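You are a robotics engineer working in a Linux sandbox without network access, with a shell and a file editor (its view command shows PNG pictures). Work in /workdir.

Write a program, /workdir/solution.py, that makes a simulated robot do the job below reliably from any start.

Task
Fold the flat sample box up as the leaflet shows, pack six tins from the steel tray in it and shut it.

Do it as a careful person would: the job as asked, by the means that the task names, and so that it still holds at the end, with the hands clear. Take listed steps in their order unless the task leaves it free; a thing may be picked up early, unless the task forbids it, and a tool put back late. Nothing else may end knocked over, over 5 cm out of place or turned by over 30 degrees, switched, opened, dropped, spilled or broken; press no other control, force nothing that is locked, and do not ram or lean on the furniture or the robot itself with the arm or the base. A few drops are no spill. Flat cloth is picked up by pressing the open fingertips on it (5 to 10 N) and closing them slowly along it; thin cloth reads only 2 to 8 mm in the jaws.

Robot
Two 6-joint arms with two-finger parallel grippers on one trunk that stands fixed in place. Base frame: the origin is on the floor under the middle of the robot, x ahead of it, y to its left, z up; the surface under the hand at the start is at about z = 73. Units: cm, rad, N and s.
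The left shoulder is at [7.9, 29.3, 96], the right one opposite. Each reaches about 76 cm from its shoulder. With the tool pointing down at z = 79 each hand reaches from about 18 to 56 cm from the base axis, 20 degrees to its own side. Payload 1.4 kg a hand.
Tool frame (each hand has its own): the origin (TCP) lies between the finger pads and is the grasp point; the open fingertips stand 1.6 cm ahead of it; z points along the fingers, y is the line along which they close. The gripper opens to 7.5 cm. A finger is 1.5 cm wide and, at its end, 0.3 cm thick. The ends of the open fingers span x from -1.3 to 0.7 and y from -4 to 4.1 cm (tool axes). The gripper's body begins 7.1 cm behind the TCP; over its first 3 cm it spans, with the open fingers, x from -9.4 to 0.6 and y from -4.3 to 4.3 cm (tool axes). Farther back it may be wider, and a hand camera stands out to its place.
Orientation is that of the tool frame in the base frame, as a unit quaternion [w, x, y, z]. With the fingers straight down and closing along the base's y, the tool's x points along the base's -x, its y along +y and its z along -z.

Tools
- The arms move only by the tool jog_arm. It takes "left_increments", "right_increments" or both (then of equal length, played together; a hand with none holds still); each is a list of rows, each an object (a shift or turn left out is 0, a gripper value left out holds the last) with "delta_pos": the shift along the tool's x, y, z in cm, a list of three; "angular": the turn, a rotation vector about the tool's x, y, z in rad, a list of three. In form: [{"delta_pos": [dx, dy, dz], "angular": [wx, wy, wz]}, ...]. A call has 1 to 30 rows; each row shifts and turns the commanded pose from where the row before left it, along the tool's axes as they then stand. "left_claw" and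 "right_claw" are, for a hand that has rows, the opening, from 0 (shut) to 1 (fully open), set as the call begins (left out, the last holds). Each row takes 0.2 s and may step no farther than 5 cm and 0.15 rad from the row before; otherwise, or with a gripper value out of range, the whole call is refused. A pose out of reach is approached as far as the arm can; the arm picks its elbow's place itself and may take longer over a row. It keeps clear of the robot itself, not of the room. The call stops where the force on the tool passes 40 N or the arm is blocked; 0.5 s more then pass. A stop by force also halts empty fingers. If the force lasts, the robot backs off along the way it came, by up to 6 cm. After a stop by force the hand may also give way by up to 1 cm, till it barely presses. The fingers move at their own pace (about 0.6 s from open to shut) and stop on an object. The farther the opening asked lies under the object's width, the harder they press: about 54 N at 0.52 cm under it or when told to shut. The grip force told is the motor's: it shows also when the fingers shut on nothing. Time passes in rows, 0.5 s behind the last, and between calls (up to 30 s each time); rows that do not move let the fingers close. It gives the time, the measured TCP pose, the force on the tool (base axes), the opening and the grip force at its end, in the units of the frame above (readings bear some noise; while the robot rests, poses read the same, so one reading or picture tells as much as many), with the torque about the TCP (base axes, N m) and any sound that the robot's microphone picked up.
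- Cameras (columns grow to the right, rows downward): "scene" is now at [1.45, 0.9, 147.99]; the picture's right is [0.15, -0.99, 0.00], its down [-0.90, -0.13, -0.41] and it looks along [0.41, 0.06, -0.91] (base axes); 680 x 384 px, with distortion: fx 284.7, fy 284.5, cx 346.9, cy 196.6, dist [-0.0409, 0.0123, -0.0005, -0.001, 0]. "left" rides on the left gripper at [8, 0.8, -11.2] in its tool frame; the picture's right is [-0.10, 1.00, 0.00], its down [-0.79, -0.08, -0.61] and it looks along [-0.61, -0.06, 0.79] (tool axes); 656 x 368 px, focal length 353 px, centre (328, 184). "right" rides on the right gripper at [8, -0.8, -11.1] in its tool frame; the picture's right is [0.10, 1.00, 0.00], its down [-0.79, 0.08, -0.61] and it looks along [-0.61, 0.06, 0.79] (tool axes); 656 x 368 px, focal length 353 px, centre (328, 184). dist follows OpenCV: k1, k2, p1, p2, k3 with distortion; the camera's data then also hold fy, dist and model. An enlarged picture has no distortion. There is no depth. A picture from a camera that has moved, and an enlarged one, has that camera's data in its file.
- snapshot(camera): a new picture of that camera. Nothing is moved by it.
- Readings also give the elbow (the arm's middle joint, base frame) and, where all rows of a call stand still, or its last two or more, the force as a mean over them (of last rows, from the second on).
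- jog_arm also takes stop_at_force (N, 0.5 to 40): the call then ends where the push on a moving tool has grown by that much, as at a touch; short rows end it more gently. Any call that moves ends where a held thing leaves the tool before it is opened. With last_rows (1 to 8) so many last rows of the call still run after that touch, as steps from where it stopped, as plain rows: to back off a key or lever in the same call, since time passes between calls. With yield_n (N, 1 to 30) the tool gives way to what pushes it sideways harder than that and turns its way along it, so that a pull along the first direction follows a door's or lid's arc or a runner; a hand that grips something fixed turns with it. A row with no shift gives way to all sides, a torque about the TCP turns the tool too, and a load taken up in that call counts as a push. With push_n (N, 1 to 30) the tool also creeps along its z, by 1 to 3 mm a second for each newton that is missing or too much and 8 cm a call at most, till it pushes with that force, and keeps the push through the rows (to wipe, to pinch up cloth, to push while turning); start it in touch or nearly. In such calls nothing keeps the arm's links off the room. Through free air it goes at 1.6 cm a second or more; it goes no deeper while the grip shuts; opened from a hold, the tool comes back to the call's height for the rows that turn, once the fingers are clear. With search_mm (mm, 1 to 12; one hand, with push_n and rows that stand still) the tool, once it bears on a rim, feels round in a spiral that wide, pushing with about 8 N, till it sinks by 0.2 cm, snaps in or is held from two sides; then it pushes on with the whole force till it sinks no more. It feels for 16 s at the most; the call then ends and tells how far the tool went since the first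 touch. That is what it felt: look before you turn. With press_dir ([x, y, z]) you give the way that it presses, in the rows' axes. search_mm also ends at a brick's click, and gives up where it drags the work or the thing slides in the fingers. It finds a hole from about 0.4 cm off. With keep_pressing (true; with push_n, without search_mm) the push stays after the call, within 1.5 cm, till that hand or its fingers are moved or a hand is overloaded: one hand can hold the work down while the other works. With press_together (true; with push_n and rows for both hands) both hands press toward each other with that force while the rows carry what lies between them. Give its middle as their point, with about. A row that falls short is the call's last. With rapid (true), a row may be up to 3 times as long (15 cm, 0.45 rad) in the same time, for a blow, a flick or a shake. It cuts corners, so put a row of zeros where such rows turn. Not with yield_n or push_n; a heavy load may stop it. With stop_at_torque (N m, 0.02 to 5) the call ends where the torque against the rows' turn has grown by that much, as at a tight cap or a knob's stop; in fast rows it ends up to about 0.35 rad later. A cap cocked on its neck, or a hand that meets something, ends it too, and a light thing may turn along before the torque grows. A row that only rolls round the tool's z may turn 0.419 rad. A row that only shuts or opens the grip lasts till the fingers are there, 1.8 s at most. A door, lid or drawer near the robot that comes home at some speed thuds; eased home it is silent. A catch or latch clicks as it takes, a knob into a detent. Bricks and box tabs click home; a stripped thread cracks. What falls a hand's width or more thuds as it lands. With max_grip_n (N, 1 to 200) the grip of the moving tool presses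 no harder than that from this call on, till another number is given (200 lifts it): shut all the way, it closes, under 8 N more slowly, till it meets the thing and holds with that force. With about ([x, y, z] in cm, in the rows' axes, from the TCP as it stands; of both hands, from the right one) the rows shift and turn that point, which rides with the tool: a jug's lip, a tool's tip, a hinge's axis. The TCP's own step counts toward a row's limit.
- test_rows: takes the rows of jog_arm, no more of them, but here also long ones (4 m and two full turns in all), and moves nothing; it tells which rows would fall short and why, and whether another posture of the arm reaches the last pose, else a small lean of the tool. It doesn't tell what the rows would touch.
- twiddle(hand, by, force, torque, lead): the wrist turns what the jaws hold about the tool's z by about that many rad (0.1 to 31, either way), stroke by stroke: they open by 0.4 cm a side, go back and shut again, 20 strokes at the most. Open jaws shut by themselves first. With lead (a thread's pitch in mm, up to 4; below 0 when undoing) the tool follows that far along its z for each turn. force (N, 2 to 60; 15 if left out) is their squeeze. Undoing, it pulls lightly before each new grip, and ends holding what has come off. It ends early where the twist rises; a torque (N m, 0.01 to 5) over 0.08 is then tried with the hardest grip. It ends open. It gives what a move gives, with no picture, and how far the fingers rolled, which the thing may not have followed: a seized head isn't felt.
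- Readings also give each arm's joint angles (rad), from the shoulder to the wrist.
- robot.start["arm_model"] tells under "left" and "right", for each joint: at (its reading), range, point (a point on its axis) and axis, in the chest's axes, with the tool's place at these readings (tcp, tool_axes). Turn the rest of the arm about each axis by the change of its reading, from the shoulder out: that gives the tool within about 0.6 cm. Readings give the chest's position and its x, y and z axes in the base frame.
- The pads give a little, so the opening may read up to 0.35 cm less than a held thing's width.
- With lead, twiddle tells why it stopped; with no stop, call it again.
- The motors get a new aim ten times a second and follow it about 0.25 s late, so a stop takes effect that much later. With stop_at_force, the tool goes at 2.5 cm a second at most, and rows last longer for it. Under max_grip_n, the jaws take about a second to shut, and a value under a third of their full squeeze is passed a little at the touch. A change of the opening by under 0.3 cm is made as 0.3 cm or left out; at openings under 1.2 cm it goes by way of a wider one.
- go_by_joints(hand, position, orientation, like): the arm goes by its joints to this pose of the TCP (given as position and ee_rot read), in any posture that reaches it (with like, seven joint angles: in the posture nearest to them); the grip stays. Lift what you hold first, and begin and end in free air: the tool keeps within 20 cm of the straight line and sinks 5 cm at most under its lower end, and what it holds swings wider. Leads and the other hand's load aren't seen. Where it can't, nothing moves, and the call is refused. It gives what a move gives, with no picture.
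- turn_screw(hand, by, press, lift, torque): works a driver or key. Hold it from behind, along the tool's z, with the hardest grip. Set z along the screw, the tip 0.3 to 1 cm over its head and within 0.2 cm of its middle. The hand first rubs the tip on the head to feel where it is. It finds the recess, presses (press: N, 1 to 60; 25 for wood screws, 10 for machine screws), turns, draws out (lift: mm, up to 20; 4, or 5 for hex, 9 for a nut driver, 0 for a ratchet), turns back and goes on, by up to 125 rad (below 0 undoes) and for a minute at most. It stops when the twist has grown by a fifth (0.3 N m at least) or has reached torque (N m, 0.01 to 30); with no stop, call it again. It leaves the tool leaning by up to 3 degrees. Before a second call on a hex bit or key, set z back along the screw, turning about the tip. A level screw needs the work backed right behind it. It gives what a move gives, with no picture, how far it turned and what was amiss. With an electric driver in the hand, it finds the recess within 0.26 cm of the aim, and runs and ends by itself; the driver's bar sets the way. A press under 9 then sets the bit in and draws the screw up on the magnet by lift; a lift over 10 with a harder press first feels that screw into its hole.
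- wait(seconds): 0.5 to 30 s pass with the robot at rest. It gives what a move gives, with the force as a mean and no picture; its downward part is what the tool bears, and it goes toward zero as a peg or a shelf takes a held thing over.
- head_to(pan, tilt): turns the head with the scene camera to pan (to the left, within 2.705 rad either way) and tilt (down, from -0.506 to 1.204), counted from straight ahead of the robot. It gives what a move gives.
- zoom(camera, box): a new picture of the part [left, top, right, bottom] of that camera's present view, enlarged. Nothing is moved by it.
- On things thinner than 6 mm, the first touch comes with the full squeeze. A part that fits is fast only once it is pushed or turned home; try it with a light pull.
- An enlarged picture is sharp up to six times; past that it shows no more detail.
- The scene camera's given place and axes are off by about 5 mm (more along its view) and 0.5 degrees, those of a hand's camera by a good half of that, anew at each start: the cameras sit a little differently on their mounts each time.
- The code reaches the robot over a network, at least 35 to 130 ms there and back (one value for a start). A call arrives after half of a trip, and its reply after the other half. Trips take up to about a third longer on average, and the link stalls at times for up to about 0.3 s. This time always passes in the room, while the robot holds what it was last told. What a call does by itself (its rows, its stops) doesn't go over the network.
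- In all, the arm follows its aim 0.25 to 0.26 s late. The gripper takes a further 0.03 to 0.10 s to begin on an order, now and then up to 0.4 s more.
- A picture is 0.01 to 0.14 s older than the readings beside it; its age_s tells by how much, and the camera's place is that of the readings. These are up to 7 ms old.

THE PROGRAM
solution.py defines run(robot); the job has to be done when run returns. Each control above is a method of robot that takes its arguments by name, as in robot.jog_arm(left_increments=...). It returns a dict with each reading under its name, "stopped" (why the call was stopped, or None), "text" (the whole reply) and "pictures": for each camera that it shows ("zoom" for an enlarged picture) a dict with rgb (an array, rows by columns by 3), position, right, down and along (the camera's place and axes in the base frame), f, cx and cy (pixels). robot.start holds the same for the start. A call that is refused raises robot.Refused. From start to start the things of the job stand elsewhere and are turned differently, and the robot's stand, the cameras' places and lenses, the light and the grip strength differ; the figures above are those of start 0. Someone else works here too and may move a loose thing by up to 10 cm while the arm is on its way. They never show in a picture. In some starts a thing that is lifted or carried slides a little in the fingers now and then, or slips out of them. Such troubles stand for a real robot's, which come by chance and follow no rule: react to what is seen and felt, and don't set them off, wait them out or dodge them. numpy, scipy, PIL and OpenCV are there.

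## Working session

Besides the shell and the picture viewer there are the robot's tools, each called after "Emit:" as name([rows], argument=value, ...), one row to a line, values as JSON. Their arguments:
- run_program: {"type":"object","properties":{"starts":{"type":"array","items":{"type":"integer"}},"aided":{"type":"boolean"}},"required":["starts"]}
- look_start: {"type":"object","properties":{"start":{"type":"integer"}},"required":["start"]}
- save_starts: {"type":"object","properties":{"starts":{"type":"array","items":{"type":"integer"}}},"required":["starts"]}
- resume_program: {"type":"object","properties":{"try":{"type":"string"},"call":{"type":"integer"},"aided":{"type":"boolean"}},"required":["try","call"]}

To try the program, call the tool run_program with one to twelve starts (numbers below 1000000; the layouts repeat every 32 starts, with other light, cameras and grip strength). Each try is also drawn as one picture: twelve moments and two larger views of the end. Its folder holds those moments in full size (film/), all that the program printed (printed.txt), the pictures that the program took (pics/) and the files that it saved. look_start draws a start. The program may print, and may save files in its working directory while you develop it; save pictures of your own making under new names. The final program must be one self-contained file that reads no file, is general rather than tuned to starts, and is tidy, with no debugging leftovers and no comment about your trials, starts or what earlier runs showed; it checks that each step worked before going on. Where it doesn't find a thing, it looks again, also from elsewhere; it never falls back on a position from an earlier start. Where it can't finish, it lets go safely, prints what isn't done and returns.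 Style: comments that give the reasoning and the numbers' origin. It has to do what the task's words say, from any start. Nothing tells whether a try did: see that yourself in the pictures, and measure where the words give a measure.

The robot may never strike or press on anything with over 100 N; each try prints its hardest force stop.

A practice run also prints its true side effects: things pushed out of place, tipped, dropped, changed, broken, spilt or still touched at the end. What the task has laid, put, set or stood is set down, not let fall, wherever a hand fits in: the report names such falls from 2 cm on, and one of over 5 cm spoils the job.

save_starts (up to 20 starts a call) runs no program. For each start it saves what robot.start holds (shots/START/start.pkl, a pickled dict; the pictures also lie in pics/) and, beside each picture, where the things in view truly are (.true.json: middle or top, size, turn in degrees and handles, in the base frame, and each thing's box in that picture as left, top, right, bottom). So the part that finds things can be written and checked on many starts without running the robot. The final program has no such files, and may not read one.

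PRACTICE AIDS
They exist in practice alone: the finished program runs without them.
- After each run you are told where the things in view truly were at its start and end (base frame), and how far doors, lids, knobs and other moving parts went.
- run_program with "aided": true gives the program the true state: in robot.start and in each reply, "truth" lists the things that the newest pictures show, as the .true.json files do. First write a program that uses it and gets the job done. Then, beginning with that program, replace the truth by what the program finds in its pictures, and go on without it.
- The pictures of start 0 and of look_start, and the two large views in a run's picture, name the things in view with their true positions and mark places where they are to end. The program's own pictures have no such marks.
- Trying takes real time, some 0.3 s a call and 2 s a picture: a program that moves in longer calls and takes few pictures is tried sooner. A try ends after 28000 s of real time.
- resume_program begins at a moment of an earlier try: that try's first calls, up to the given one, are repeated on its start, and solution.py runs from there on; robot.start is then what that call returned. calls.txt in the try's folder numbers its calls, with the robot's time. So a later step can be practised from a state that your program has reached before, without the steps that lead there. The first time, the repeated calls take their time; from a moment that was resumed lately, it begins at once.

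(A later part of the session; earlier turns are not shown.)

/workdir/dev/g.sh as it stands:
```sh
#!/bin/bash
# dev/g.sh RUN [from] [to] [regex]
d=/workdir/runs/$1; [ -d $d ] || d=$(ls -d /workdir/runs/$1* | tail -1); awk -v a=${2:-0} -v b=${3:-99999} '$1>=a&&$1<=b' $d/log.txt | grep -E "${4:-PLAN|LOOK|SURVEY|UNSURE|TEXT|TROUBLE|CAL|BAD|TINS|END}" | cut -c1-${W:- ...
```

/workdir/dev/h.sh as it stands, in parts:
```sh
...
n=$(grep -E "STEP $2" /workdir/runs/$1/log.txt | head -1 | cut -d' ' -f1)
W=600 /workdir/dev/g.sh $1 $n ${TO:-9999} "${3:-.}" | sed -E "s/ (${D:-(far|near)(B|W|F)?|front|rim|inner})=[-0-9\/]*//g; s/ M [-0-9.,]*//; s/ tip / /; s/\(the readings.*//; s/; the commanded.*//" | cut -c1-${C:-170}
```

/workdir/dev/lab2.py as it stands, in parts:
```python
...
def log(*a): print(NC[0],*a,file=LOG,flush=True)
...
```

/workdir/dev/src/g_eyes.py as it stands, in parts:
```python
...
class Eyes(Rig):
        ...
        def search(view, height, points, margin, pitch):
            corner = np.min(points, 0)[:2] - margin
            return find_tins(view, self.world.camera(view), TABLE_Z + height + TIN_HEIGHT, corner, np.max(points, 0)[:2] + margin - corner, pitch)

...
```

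```bash
cd /workdir; cat > dev/t.py <<'EOF'
import glob,re
for d in sorted(glob.glob('runs/06[4-9]_start*')+glob.glob('runs/073*')):
    try: L=open(d+'/log.txt').read().split('\n')
    except: continue
    on=False;out=[];last=None
    for i,l in enumerate(L):
        if 'STEP' in l: on='doubling' in l
        if not on: continue
        if 'PLAN' in l: plan=l
        if re.search(r' r tip .* z [-0-9.]+,0\.[789]\d,-0\.[456]',l): last=re.search(r'tip (\S+)',l).group(1)+' M'+re.search(r'M ([^,]+)',l).group(1)
        if re.search(r' r tip .* w 0\.[123]\d* 5',l) and not out and last is None and 'PLAN right m' in plan and '|' not in plan: first=re.search(r'tip (\S+)',l).group(1)
        if ('LOOK' in l or 'SURVEY' in l) and last:
            out.append(' '.join(x.split('=')[1] for x in l.split() if x.split('=')[0] in('front','rim','inner')))
        if 'TROUBLE' in l and last: out.append('T')
    if out: print(d[5:],first,last,' | '.join(out[:5]))
EOF
python3 dev/t.py; sed -n 1,60p dev/src/b_card.py
```

```text
064_start11 -1.6,11.9,3.5 -1.4,12.4,3.7 M-0.34 37/33 41 6/22 | 98/90 77/80 118/99
065_start0 -2.2,11.6,2.9 -2.1,12.7,3.5 M-0.76 39/38 50/42 7/17 | 89/90 85/80 94/99
065_start10 -2.1,10.9,3.6 -2.0,12.6,3.4 M-0.63 42/40 50/51 7/4
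065_start13 -2.1,11.4,3.4 -1.9,12.5,3.1 M-0.40 42/34 50/58 7/4 | T | 41 61 19
065_start14 -2.1,11.3,3.5 -2.1,12.8,3.4 M-0.45 42/40 50/48 7/9 | 89/90 74/70 105/107
065_start19 -2.1,11.3,3.5 -2.0,12.6,3.1 M-0.30 42/37 50/57 7/9 | 51/52 64/18 21/81
065_start2 -1.8,10.7,3.7 -1.7,12.5,3.2 M-0.50 42/38 50/54 7/4
065_start20 -2.1,10.9,3.9 -1.9,12.6,3.2 M-0.38 42/35 50/55 7/6 | 37 50 7 | 89/90 74/76 105/103
065_start23 -2.3,11.6,3.3 -2.1,12.7,3.3 M-0.46 42/39 50/51 7/4 | 88/89 74/71 105/103
065_start30 -2.3,11.0,3.8 -2.2,12.9,3.6 M-0.62 42/34 50/51 7/7 | 90/90 74/70 105/108
065_start4 -2.1,11.3,3.5 -1.9,12.7,3.6 M-0.58 42/40 50/50 7/5
065_start6 -2.1,12.1,3.0 -2.1,12.5,2.9 M-0.08 40/37 50/32 7/28 | 88/90 74/70 105/109
066_start1 -2.0,11.3,3.5 -1.9,12.7,3.6 M-0.65 42/42 50/45 7/5 | 89/89 74/71 105/103 | 89/90 85/80 94/99 | 90/89 85/90 94/89
066_start11 -2.2,11.0,3.6 -2.2,12.5,3.1 M-0.35 42/38 50/56 7/2 | 91/89 74/70 105/105 | 89/90 85/80 94/98 | 90/89 85/94 94/85
066_start12 -2.1,10.7,3.8 -1.9,12.3,3.0 M-0.49 42/35 50/56 7/4 | 92/90 74/76 105/103 | 89/89 85/84 94/95 | 90/90 85/95 94/84
066_start15 -2.4,11.4,3.5 -2.0,12.9,3.5 M-0.37 42/39 50/52 7/4 | 90/89 85/85 94/94 | 90/89 85/93 94/86
066_start16 -1.2,11.0,3.7 -1.0,12.4,3.2 M-0.28 41/40 50/54 7/5 | 89/90 74/70 105/106 | 89/90 85/80 94/99 | 90/89 85/94 94/86
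066_start21 -1.2,11.2,3.6 -1.0,12.3,3.0 M-0.18 42/40 50/53 7/6 | 89/89 74/71 105/104 | 89/90 85/80 94/100 | 90/89 85/90 94/89
066_start28 -1.6,11.4,3.6 -1.3,12.6,3.4 M-0.40 41/40 50/53 7/3 | 41 50 6 | 89/90 74/70 105/105 | 89/90 85/80 94/99 | 90/89 85/93 94/86
066_start3 -1.6,11.4,3.6 -1.6,12.8,3.9 M-0.52 42/42 50/45 7/4 | 89/90 74/75 105/104 | 89/90 85/82 94/97 | 90/89 85/92 94/87
066_start7 -2.1,11.0,3.5 -1.9,12.5,3.2 M-0.45 42/35 50/52 7/8 | 36 50 7 | 89/90 74/70 105/107 | 89/90 85/80 94/99 | 90/89 85/91 94/88
066_start8 -1.8,11.5,3.7 -1.7,12.8,3.8 M-0.60 42/42 50/46 7/7 | T | 54 53 9 | 89/90 74/70 105/108 | 89/90 85/80 94/99
068_start11 -2.2,11.0,3.7 -1.9,12.6,3.3 M-0.50 37/35 49/54 6/4 | 89/90 74/70 105/106 | 89/90 85/82 94/97 | 90/89 85/87 94/92
068_start16 -1.2,11.1,3.7 -1.1,12.2,3.0 M-0.22 43/38 50/56 7/7 | T | 57 57 12 | 90/90 74/70 105/107 | 89/90 85/82 94/97
068_start17 -2.8,10.8,3.7 -2.6,12.6,3.5 M-0.58 42/41 50/48 7/6 | 89/90 74/76 105/103 | 89/90 85/82 94/97 | 90/89 85/92 94/87
068_start18 -1.9,11.3,3.6 -2.0,12.6,3.4 M-0.57 42/42 50/48 7/9 | 89/89 74/70 105/104 | 89/90 85/81 94/98 | 90/89 85/93 94/86
068_start21 -1.8,11.1,3.6 -1.7,12.4,3.1 M-0.52 42/41 50/51 7/6 | 90/90 74/70 105/108 | 89/89 85/85 94/94 | 90/89 85/94 94/85
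068_start22 -2.1,11.0,3.5 -2.0,12.8,3.8 M-0.52 42/41 50/46 7/5 | 89/90 74/70 105/109 | 89/90 85/82 94/98 | 90/89 85/92 94/88
068_start24 -2.0,11.3,3.3 -1.9,12.5,2.9 M-0.45 42/39 50/56 7/4 | 89/89 74/70 105/104 | 89/90 85/80 94/100 | 90/89 85/93 94/86
068_start25 -2.4,10.9,3.5 -2.4,12.5,3.0 M-0.54 42/37 50/55 7/5 | 90/90 74/70 105/108 | 89/90 85/80 94/99 | 90/89 85/90 94/89
068_start26 -2.0,10.8,3.7 -1.8,12.8,3.6 M-0.54 42/40 50/48 7/6 | T | 53 53 9 | T | 54 54 9
068_start31 -2.4,11.1,3.5 -2.2,12.5,3.0 M-0.41 42/37 50/55 7/5 | 39 51 7 | 90/89 74/71 105/104 | 89/90 85/80 94/100 | 90/89 85/92 94/88
069_start35 -1.6,11.3,3.6 -1.1,12.6,3.7 M-0.36 42/40 50/49 7/2 | 89/90 74/70 105/109 | 89/90 85/80 94/99 | 90/89 85/94 94/86
069_start36 -2.2,11.3,3.3 -2.0,12.5,3.1 M-0.41 42/37 50/57 7/2 | 90/90 74/70 105/108 | 89/90 85/82 94/97 | 90/89 85/94 94/85
069_start39 -1.9,11.3,3.2 -1.8,12.5,3.2 M-0.54 42/37 50/48 7/16 | 39 52 9 | T | 52 56 12 | 89/90 74/70 105/108
069_start48 -1.0,11.4,3.7 -1.0,12.3,3.0 M-0.17 42/41 50/51 7/5 | 91 74 105 | 89/89 85/86 94/94 | 90/89 85/94 94/85
069_start52 -1.2,11.2,3.7 -0.9,12.4,3.4 M-0.40 42/36 50/55 7/2 | 88/90 74/70 105/108 | 89/90 85/80 94/99 | 90/89 85/83 94/96
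069_start53 -2.3,11.5,3.5 -2.0,12.5,2.8 M-0.26 42/40 50/50 7/9 | 91/89 74/70 105/104 | 89/90 85/79 94/100 | 90/89 85/91 94/88
069_start56 -2.1,10.9,3.6 -1.9,12.3,3.0 M-0.54 42/40 50/52 7/5 | 92/90 74/70 105/105 | 89/90 85/81 94/98 | 90/89 85/94 94/86
069_start58 -1.5,11.8,3.4 -1.3,12.6,3.4 M-0.44 42/40 50/49 7/4 | 89/89 74/72 105/102 | 89/90 85/81 94/98 | 90/90 85/94 94/85
069_start60 -2.2,11.3,3.5 -2.1,12.5,3.1 M-0.41 42/36 50/56 7/4 | T | 53 55 10 | 90/90 74/70 105/106 | 89/90 85/80 94/99
069_start61 -1.8,11.3,3.5 -1.7,12.3,2.8 M-0.25 42/39 50/52 7/6 | 91/90 74/70 105/106 | 89/90 85/80 94/100 | 90/89 85/91 94/88
069_start63 -1.5,10.6,3.8 -1.0,12.3,3.2 M-0.19 42/38 50/53 7/8 | 89/90 74/70 105/108 | 89/90 85/80 94/100 | 90/89 85/92 94/88
073_start65 -2.2,11.2,3.5 -2.1,12.5,3.0 M-0.32 42 50 7 | T | 49 62 20 | 89 74 105 | 89 85 94
073_start68 -1.3,11.5,3.5 -1.1,12.5,3.3 M-0.33 42 50 7 | 89 74 105 | 89 85 94 | 90 85 94
073_start71 -2.0,11.2,3.6 -1.8,12.7,3.5 M-0.55 42 50 7 | 89 74 105 | 89 85 94 | 90 85 94
073_start73 -2.2,11.5,3.6 -2.1,12.5,2.8 M-0.19 42 50 7 | 91 74 105 | 89 85 94 | 90 85 94
073_start76 -1.9,11.4,3.6 -2.0,12.9,3.5 M-0.55 42 50 7 | 89 74 105 | 89 85 94 | 90 85 94
073_start80 -1.9,11.6,3.6 -2.0,12.5,3.0 M-0.25 42 50 7 | T | 51 52 9 | 49 43 64 | 49 42 64
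073_start83 -1.9,11.6,3.6 -2.0,12.8,3.6 M-0.56 42 50 7 | 89 74 105 | 89 85 94 | 90 85 94
073_start85 -2.2,11.1,3.3 -2.2,12.8,3.7 M-0.48 42 50 7 | 89 74 105 | 89 85 94 | 90 85 94
073_start90 -1.9,11.5,3.5 -1.7,12.8,3.6 M-0.59 42 50 7 | 35 49 5 | T | 50 52 8 | 91 74 105
073_start91 -1.3,11.6,3.9 -1.0,12.3,3.1 M-0.26 42 50 7 | 89 74 105 | 89 85 94 | 90 85 94
073_start94 -2.1,10.9,3.7 -1.8,12.7,3.5 M-0.66 42 50 7 | 89 74 105 | 89 85 94 | 90 85 94
073_start95 -2.2,11.3,3.5 -2.1,12.8,3.7 M-0.43 42 50 7 | 89 74 105 | 89 85 94 | 90 85 94


# ---------------------------------------------------------------- the card
# Box frame: the origin is under the middle of the floor panel, v (its y) runs
# toward the front wall, u (its x) toward the "far" side, z up. The net was
# measured in rectified, enlarged pictures of the flat box (cm).
CARD = 0.3
SIDE_U, SIDE_TOP = 9.65, 14.62
EAR_V, WALL_V = 7.33, 7.66
RIM_V, INNER_V, INNER_END = 12.56, 13.24, 17.9
WING_U, FLAP_V, FLAP_END = 9.21, -26.9, -31.1
TIN_RADIUS, TIN_HEIGHT = 2.3, 2.2


class Slab:
    """A convex outline between two heights."""

    def __init__(self, outline, low, high):
        self.outline, self.low, self.high = np.array(outline, float), low, high
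        self.ends = np.roll(self.outline, -1, axis=0)
        along = unit(self.ends - self.outline)
        area = np.sum(self.outline[:, 0] * self.ends[:, 1] - self.outline[:, 1] * self.ends[:, 0])
        self.normals = np.sign(area) * np.column_stack([along[:, 1], -along[:, 0]])
        self.offsets = np.sum(self.outline * self.normals, 1)

    def outside(self, points):
        """How far points lie outside the outline."""
        return (points[..., :2] @ self.normals.T - self.offsets).max(-1)

    def distance(self, points):
        side, over = self.outside(points), np.maximum(self.low - points[..., 2], points[..., 2] - self.high)
        return np.where((side > 0) & (over > 0), np.hypot(side, over), np.maximum(side, over))


class Drum(Slab):
    """The body of a tin that stands upright."""

    def __init__(self, middle):
        self.middle, self.low, self.high = middle, middle[2] - TIN_HEIGHT / 2, middle[2] + TIN_HEIGHT / 2

    def outside(self, points):
        return np.linalg.norm(points[..., :2] - self.middle[:2], axis=-1) - TIN_RADIUS

    def corners(self):
        return np.array([self.middle + rot(Z * angle) @ [TIN_RADIUS + 0.2, 0, z * TIN_HEIGHT / 2]
                         for angle in rad(np.arange(0, 360, 30)) for z in (1, -1)])


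class Panel(Slab):
    """A rigid piece of the net, hinged to its parent along a crease."""

    def __init__(self, parent, pivot, outward, outline, creases):
        super().__init__(outline, 0, CARD)
        self.parent = parent
        self.pivot = np.array([*pivot, CARD / 2])
        self.outward = np.array([*outward, 0.0])
        self.axis = np.cross(self.outward, Z)  # a positive turn lifts the panel
        self.cuts = [cut for i, cut in enumerate(zip(self.outline, self.ends, self.normals)) if i not in creases]
```

```bash
cd /workdir; W=250 dev/g.sh 073_start90 445 9999 'STEP|TROUBLE|PLAN|LOOK|SURVEY|TINS|TAKEN|SET|UNSURE' | sed -E 's/ (far|near)(F)?=[-0-9\/]*//g; s/ (front|rim|inner)=[-0-9\/]*//g; s/\(the readings.*//; s/ real=.*//' | cut -c1-170
```

```text
445 LOOK r 43/45 w3/312 s42 box 41.1,-20.9,5.7  farB=80 nearB=83
445 STEP folding the far wing in t=634
445 PLAN far wing right along -21.3 flip 1 skew 0 back 3.0 top 52
460 LOOK r 52/53 w0/210 s54 r42 box 40.6,-21.2,4.8  farB=80 farW=21 nearB=83
460 STEP folding the far wing in t=657
460 PLAN far wing right along -21.3 flip 1 skew 0 back 3.0 top 104
472 LOOK r 50/53 w0/205 s50 box 40.6,-21.1,5.1  farB=80 farW=46 nearB=83
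472 STEP folding the far wing in t=675
472 PLAN far wing right along -21.3 flip 1 skew 0 back 4.0 top 120
486 LOOK r 51/54 w0/210 s51 box 40.5,-21.1,5.1  farB=80 farW=63 nearB=83
486 STEP folding the far wing in t=689
486 PLAN far wing right along -21.3 flip 1 skew 0 back 5.0 top 172
504 LOOK r 46/55 w0/199 s38 r7 box 40.4,-21.3,4.8  farB=80 farW=93 nearB=83
504 STEP folding the near wing in t=708
504 PLAN near wing right along -21.3 flip -1 skew 0 back 3.0 top 53
520 LOOK r 51/55 w0/228 s51 r31 box 40.8,-21.1,5.6  farB=80 farW=93 nearB=83 nearW=22
520 STEP folding the near wing in t=730
520 PLAN near wing right along -19.5 flip 1 skew 0 back 3.1 top 106
533 LOOK r 47/48 w0/259 s48 box 41.1,-20.8,5.4  farB=79 farW=93 nearB=83 nearW=54
533 STEP folding the near wing in t=751
533 PLAN near wing right along -21.3 flip 1 skew 12 back 4.4 top 172
550 LOOK r 19/20 w0/243 s20 r0 box 41.5,-20.9,5.3  farB=79 farW=93 nearB=83 nearW=94
550 STEP folding the flap in t=770
550 PLAN flap right along -3 flip -1 skew 0 back 2.9 top 52
562 LOOK r 78/84 w0/305 s76 box 41.2,-20.4,6.0  flap=22 farB=77 farW=93 nearB=83 nearW=91
562 STEP folding the flap in t=790
562 PLAN flap right along -3 flip -1 skew 0 back 3.0 top 103
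575 LOOK r 76/87 w0/302 s70 box 41.3,-20.4,5.8  flap=56 farB=78 farW=94 nearB=83 nearW=91
575 STEP pressing the far back ear home t=804
575 PLAN right m0.9 z 0.0,0.3,-0.9 | at -7,7,7 z 0.1,-0.2,-1.0
600 TROUBLE nothing to press on ['flatten_ear', 'hold', 'bear_down']
606 SURVEY  193/213 w0/688 s181 box 40.5,-18.3,2.9  flap=56 farB=80 farW=95 nearB=83 nearW=92
607 TINS 6 edge 29.8 tray 57,8,28 stand ['66,-60,94,-16'] loose 6 packed []
607 STEP pressing the far back ear home t=844
607 PLAN right m0.9 z 0.0,0.3,-0.9 | at -7,7,7 z 0.1,-0.2,-1.0
630 TROUBLE nothing to press on ['flatten_ear', 'hold', 'bear_down']
636 SURVEY  188/197 w0/695 s184 box 39.7,-16.7,-1.6  flap=55 farB=79 farW=94 nearB=82 nearW=92
637 TINS 6 edge 29.8 tray 57,8,28 stand ['67,-59,93,-16'] loose 6 packed []
637 STEP pressing the far back ear home t=883
637 PLAN slide right at 10,0,4 z -0.0,0.0,-1.0 | at 10,0,8 z -0.0,0.0,-1.0 to 41.0,-21.0,6.0
647 SURVEY  194/214 w1/687 s182 box 41.2,-20.8,5.9  flap=54 farB=80 farW=94 nearB=83 nearW=92
648 TINS 6 edge 29.8 tray 57,8,28 stand ['67,-63,95,-16'] loose 6 packed []
648 PLAN right m0.6 z 0.0,0.3,-0.9 | at -4,8,7 z 0.7,-0.1,-0.7
659 TROUBLE nothing to press on ['flatten_ear', 'hold', 'bear_down']
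664 SURVEY  197/214 w0/686 s187 box 41.2,-21.1,6.1  flap=54 farB=80 farW=94 nearB=83 nearW=92
665 TINS 6 edge 29.8 tray 57,9,28 stand ['67,-63,95,-17'] loose 6 packed []
665 STEP pressing the far back ear home t=920
665 PLAN right m0.2 z 0.3,0.3,-0.9 | at -7,8,7 z 0.3,-0.6,-0.7
686 LOOK r 66/72 w0/242 s64 box 41.5,-21.6,5.8  flap=54 farB=91 farW=94 nearB=83 nearW=92
686 STEP pressing the near back ear home t=948
686 PLAN right m0.8 z 0.0,0.3,-0.9 | at 0,8,7 z -0.1,-0.7,-0.7
707 LOOK r 79/95 w0/518 s70 box 41.2,-21.3,5.3  flap=53 farB=91 farW=93 nearB=95 nearW=92
707 STEP packing the tins t=975
712 SURVEY  195/215 w0/689 s182 box 40.9,-20.8,6.0  flap=53 farB=93 farW=94 nearB=97 nearW=92
713 TINS 6 edge 29.8 tray 57,8,28 stand ['66,-63,94,-16'] loose 6 packed []
713 PLAN 6,-3:r 0,-3:r -6,-3:r 6,3:r 0,3:r -6,3:r
713 PLAN take right 48.3,8.2,74.5 z 0.23,0.41,-0.88 y -0.87,0.50,0.00
719 TAKEN -0.11,-0.00,1.20
719 PLAN set right 5.5,2.6,1.4 z 0.39,0.26,-0.88 y -0.56,0.83,-0.00
726 SET 5.50,2.57,1.40
726 PLAN take left 58.6,5.1,74.5 z 0.41,-0.23,-0.88 y 0.50,0.87,0.00
733 TAKEN 1.05,-0.00,1.72
738 PLAN take right 38.8,0.0,74.1 z 0.00,0.00,-1.00 y -0.94,-0.34,0.00
745 TAKEN -0.25,0.00,1.16
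745 PLAN set right 0.0,-3.3,1.4 z 0.00,-0.00,-1.00 y -0.07,1.00,-0.00
752 SET 0.04,-3.30,1.40
752 PLAN take left 55.0,11.8,74.5 z 0.04,-0.25,-0.97 y -0.98,-0.17,0.00
755 TROUBLE a tin is not where it was ['pack', 'pass_on', 'take_tin']
760 SURVEY  196/217 w0/624 s184 box 40.9,-20.8,6.0  flap=53 farB=93 farW=94 nearB=97 nearW=92
761 TINS 6 edge 29.8 tray 57,10,24 stand ['66,-63,94,-16'] loose 4 packed ['5.6,2.5', '-0.3,-3.4']
761 STEP packing the tins t=1066
763 SURVEY  197/218 w0/624 s184 box 40.9,-20.9,6.0  flap=53 farB=93 farW=94 nearB=97 nearW=92
764 TINS 6 edge 29.8 tray 57,10,24 stand ['66,-63,94,-16'] loose 4 packed ['5.6,2.5', '-0.3,-3.3']
764 PLAN 6,-3:r -6,-3:r 0,3:r -6,3:r
764 PLAN take left 59.1,6.2,74.5 z 0.44,-0.16,-0.88 y 0.34,0.94,0.00
770 TAKEN 0.47,0.00,1.34
775 PLAN take right 35.8,0.0,74.1 z 0.00,0.00,-1.00 y -0.17,0.98,0.00
782 TAKEN -0.26,0.00,1.09
782 PLAN set right 0.0,2.6,1.4 z 0.00,-0.00,-1.00 y 0.28,0.96,-0.00
789 SET 0.03,2.55,1.40
789 PLAN take right 44.4,-1.2,74.1 z 0.00,0.00,-1.00 y -0.50,-0.87,0.00
795 TAKEN -0.31,-0.00,1.55
795 PLAN set right -5.5,-3.3,1.4 z 0.00,-0.00,-1.00 y -0.24,0.97,-0.00
803 SET -5.70,-3.30,1.40
803 PLAN take right 49.0,10.0,74.5 z 0.30,0.36,-0.88 y -0.77,0.64,0.00
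809 TAKEN -0.16,0.00,1.34
809 PLAN set right 5.5,-3.3,1.4 z 0.47,0.03,-0.88 y -0.07,1.00,-0.00
816 SET 5.55,-3.28,1.40
816 PLAN take left 56.0,13.1,74.5 z 0.04,-0.25,-0.97 y -0.98,-0.17,0.00
823 TAKEN -0.53,0.00,1.25
828 PLAN take right 38.8,0.0,74.1 z 0.00,0.00,-1.00 y -0.98,-0.17,0.00
835 TAKEN -0.22,0.00,1.30
835 PLAN set right -5.5,2.6,1.4 z 0.00,-0.00,-1.00 y 0.28,0.96,-0.00
842 SET -5.66,2.64,1.40
845 SURVEY  179/201 w0/518 s166 box 40.9,-20.9,6.1  flap=53 farB=93 farW=94 nearB=93 nearW=92
846 TINS 6 edge 29.8 tray 57,10,24 stand ['66,-63,94,-16'] loose 0 packed ['-5.8,-3.7', '5.2,-3.1', '5.6,2.5', '-5.9,2.4', '-0.3,-3.4', '-0.0,2.5']
846 STEP shutting the lid t=1203
846 PLAN right m-0.5 z -0.0,0.2,-1.0 | at -6,3,4 z 0.3,-0.6,-0.7
868 SURVEY  180/197 w0/528 s169 box 41.0,-20.8,6.7  back=37 flap=47 farB=94 farW=94 nearB=94 nearW=91
868 TINS 6 edge 29.8 tray 57,10,24 stand ['67,-63,95,-16'] loose 0 packed ['-5.8,-3.7', '5.2,-3.1', '5.6,2.5', '-5.9,2.4', '-0.3,-3.4', '-0.0,2.5']
868 STEP shutting the lid t=1241
868 PLAN right m-0.8 z 0.5,0.7,-0.5 | at -0,8,7 z -0.1,-0.7,-0.7 | left m0.2 z -0.0,-0.3,-1.0
899 TROUBLE stopped in row 1 (right hand): the force on the tool passed its limit at 40 N 
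908 SURVEY  159/177 w0/336 s145 r-79 box 41.1,-20.5,7.1  back=48 lid=45 flap=52 farB=93 farW=93 nearB=94 nearW=90
908 TINS 6 edge 29.8 tray 57,10,24 stand ['67,-63,95,-17'] loose 0 packed ['-5.8,-3.7', '5.2,-3.1', '5.6,2.5', '-5.9,2.4', '-0.3,-3.4', '-0.0,2.5']
908 STEP shutting the lid t=1294
908 PLAN right m0.7 z 0.3,0.7,-0.7 | at 0,8,7 z 0.3,-0.6,-0.7 | left m0.2 z -0.0,-0.3,-1.0
952 SURVEY  162/178 w0/308 s149 r97 box 41.4,-23.6,6.6  back=52 lid=53 flap=-3 farB=90 farW=92 nearB=91 nearW=90
952 TINS 6 edge 29.8 tray 57,10,24 stand ['66,-66,95,-17'] loose 0 packed ['-5.8,-3.7', '5.2,-3.1', '5.6,2.5', '-5.9,2.4', '-0.3,-3.4', '-0.0,2.5']
952 STEP shutting the lid t=1347
952 PLAN right m0.7 z 0.3,0.7,-0.7 | at 0,8,7 z -0.1,-0.7,-0.7 | left m-0.1 z 0.3,-0.3,-0.9
993 SURVEY  153/171 w0/303 s139 r-71 box 42.1,-25.5,7.5  back=52 lid=55 flap=-4 farB=91 farW=91 nearB=92 nearW=89
993 TINS 6 edge 29.8 tray 57,10,24 stand ['67,-67,96,-16'] loose 0 packed ['-5.8,-3.7', '5.2,-3.1', '5.6,2.5', '-5.9,2.4', '-0.3,-3.4', '-0.0,2.5']
993 STEP shutting the lid t=1399
993 PLAN right m0.7 z 0.3,0.7,-0.7 | at -0,8,7 z -0.1,-0.7,-0.7 | left m-0.4 z 0.3,-0.3,-0.9
1008 TROUBLE stopped in row 2 (right hand): the force on the tool passed its limit at 43 N 
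1017 SURVEY  156/176 w0/281 s140 r0 box 42.2,-24.0,4.0  back=52 lid=56 flap=-4 farB=93 farW=89 nearB=96 nearW=88
1017 TINS 6 edge 29.8 tray 57,10,24 stand ['67,-66,96,-17'] loose 0 packed ['-5.8,-3.7', '5.2,-3.1', '5.6,2.5', '-5.9,2.4', '-0.3,-3.4', '-0.0,2.5']
1017 STEP shutting the lid t=1433
1017 PLAN right m0.7 z 0.3,0.7,-0.7 | at 0,8,7 z -0.0,-0.7,-0.7 | left m-0.1 z 0.3,-0.3,-0.9
1039 TROUBLE the fingertips slip off the card ['shut_lid', 'close_lid', 'hold']
1044 SURVEY  156/177 w0/309 s143 box 42.3,-25.2,3.6  back=49 lid=55 flap=-5 farB=94 farW=89 nearB=97 nearW=87
1044 TINS 6 edge 29.8 tray 57,10,24 stand ['67,-67,96,-16'] loose 0 packed ['-5.8,-3.7', '5.2,-3.1', '5.6,2.5', '-5.9,2.4', '-0.3,-3.4', '-0.0,2.5']
1044 STEP shutting the lid t=1470
1044 PLAN right m0.3 z 0.3,0.7,-0.7 | at 0,8,7 z -0.0,-0.7,-0.7 | left m0.4 z 0.5,-0.2,-0.9
1066 TROUBLE the box is not as it was ['shut_lid', 'close_lid', 'close', 'check']
1074 SURVEY  107/111 w18/242 s91 r3 box 42.1,-19.1,-5.5  back=51 lid=56 flap=-5 farB=93 farW=88 nearB=97 nearW=86
1074 TINS 6 edge 29.8 tray 57,10,24 stand ['67,-61,96,-17'] loose 0 packed ['-5.8,-3.7', '5.2,-3.1', '5.6,2.5', '-5.9,2.4', '-0.3,-3.4', '-0.0,2.5']
1074 STEP shutting the lid t=1539
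1074 PLAN right m-0.1 z -0.0,0.7,-0.7 | at -7,8,7 z 0.4,-0.5,-0.7 | left m-0.6 z 0.5,-0.2,-0.9
1085 TROUBLE nothing to press on ['shut_lid', 'close_lid', 'hold', 'bear_down']
1090 SURVEY  103/107 w0/243 s101 box 42.1,-19.1,-5.5  back=51 lid=56 flap=-6 farB=93 farW=87 nearB=99 nearW=86
1090 TINS 6 edge 29.8 tray 57,10,24 stand ['67,-61,96,-17'] loose 0 packed ['-5.8,-3.7', '5.2,-3.1', '5.6,2.5', '-5.9,2.4', '-0.3,-3.4', '-0.0,2.5']
1090 STEP shutting the lid t=1562
1090 PLAN right m0.6 z 0.0,0.7,-0.7 | at -0,8,7 z 0.1,-0.7,-0.7 | left m0.0 z 0.3,-0.2,-1.0
1109 TROUBLE the box is not as it was ['shut_lid', 'close_lid', 'close', 'check']
1117 SURVEY  77/84 w1/223 s71 r14 box 42.7,-13.2,-15.1  back=52 lid=56 flap=-6 farB=95 farW=86 nearB=99 nearW=85
1117 TINS 6 edge 29.8 tray 57,10,24 stand ['67,-55,96,-16'] loose 0 packed ['-5.8,-3.7', '5.2,-3.1', '5.6,2.5', '-5.9,2.4', '-0.3,-3.4', '-0.0,2.5']
1117 STEP shutting the lid t=1628
1117 PLAN right m0.7 z 0.3,0.7,-0.7 | at -7,7,7 z 0.5,-0.5,-0.7 | left m-0.4 z 0.5,-0.2,-0.9
1140 TROUBLE the box is not as it was ['shut_lid', 'close_lid', 'close', 'check']
1148 SURVEY  75/85 w6/215 s64 r12 box 50.3,-8.9,-4.0  back=51 lid=56 flap=-6 farB=94 farW=86 nearB=99 nearW=86
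1148 TINS 6 edge 29.8 tray 57,10,24 stand ['67,-51,104,-16'] loose 0 packed ['-5.8,-3.7', '5.2,-3.1', '5.6,2.5', '-5.9,2.4', '-0.3,-3.4', '-0.0,2.5']
1148 STEP shutting the lid t=1671
1148 PLAN right m2.0 z 0.0,0.7,-0.7 | at -0,8,7 z 0.0,-0.7,-0.7 | left m0.5 z -0.0,-0.3,-1.0
1162 TROUBLE stopped in row 3 (right hand): the force on the tool passed its limit at 45 N 
1172 SURVEY  75/81 w3/218 s68 r14 box 50.3,-7.4,-5.9  back=51 lid=56 flap=-3 farB=96 farW=86 nearB=99 nearW=86
1172 TINS 6 edge 29.8 tray 57,10,24 stand ['67,-49,104,-16'] loose 0 packed ['-5.8,-3.7', '5.2,-3.1', '5.6,2.5', '-5.9,2.4', '-0.3,-3.4', '-0.0,2.5']
1172 STEP shutting the lid t=1733
1172 PLAN right m0.6 z 0.0,0.7,-0.7 | at -7,8,7 z 0.4,-0.5,-0.7 | left m0.0 z 0.3,-0.2,-1.0
1189 TROUBLE stopped in row 3 (left hand): the force on the tool passed its limit at 40 N 
1198 SURVEY  76/82 w2/214 s70 r13 box 50.8,-3.2,-0.4  back=51 lid=56 flap=-3 farB=95 farW=85 nearB=100 nearW=85
1198 TINS 6 edge 29.8 tray 57,10,24 stand ['67,-45,104,-16'] loose 0 packed ['-5.8,-3.7', '5.2,-3.1', '5.6,2.5', '-5.9,2.4', '-0.3,-3.4', '-0.0,2.5']
```

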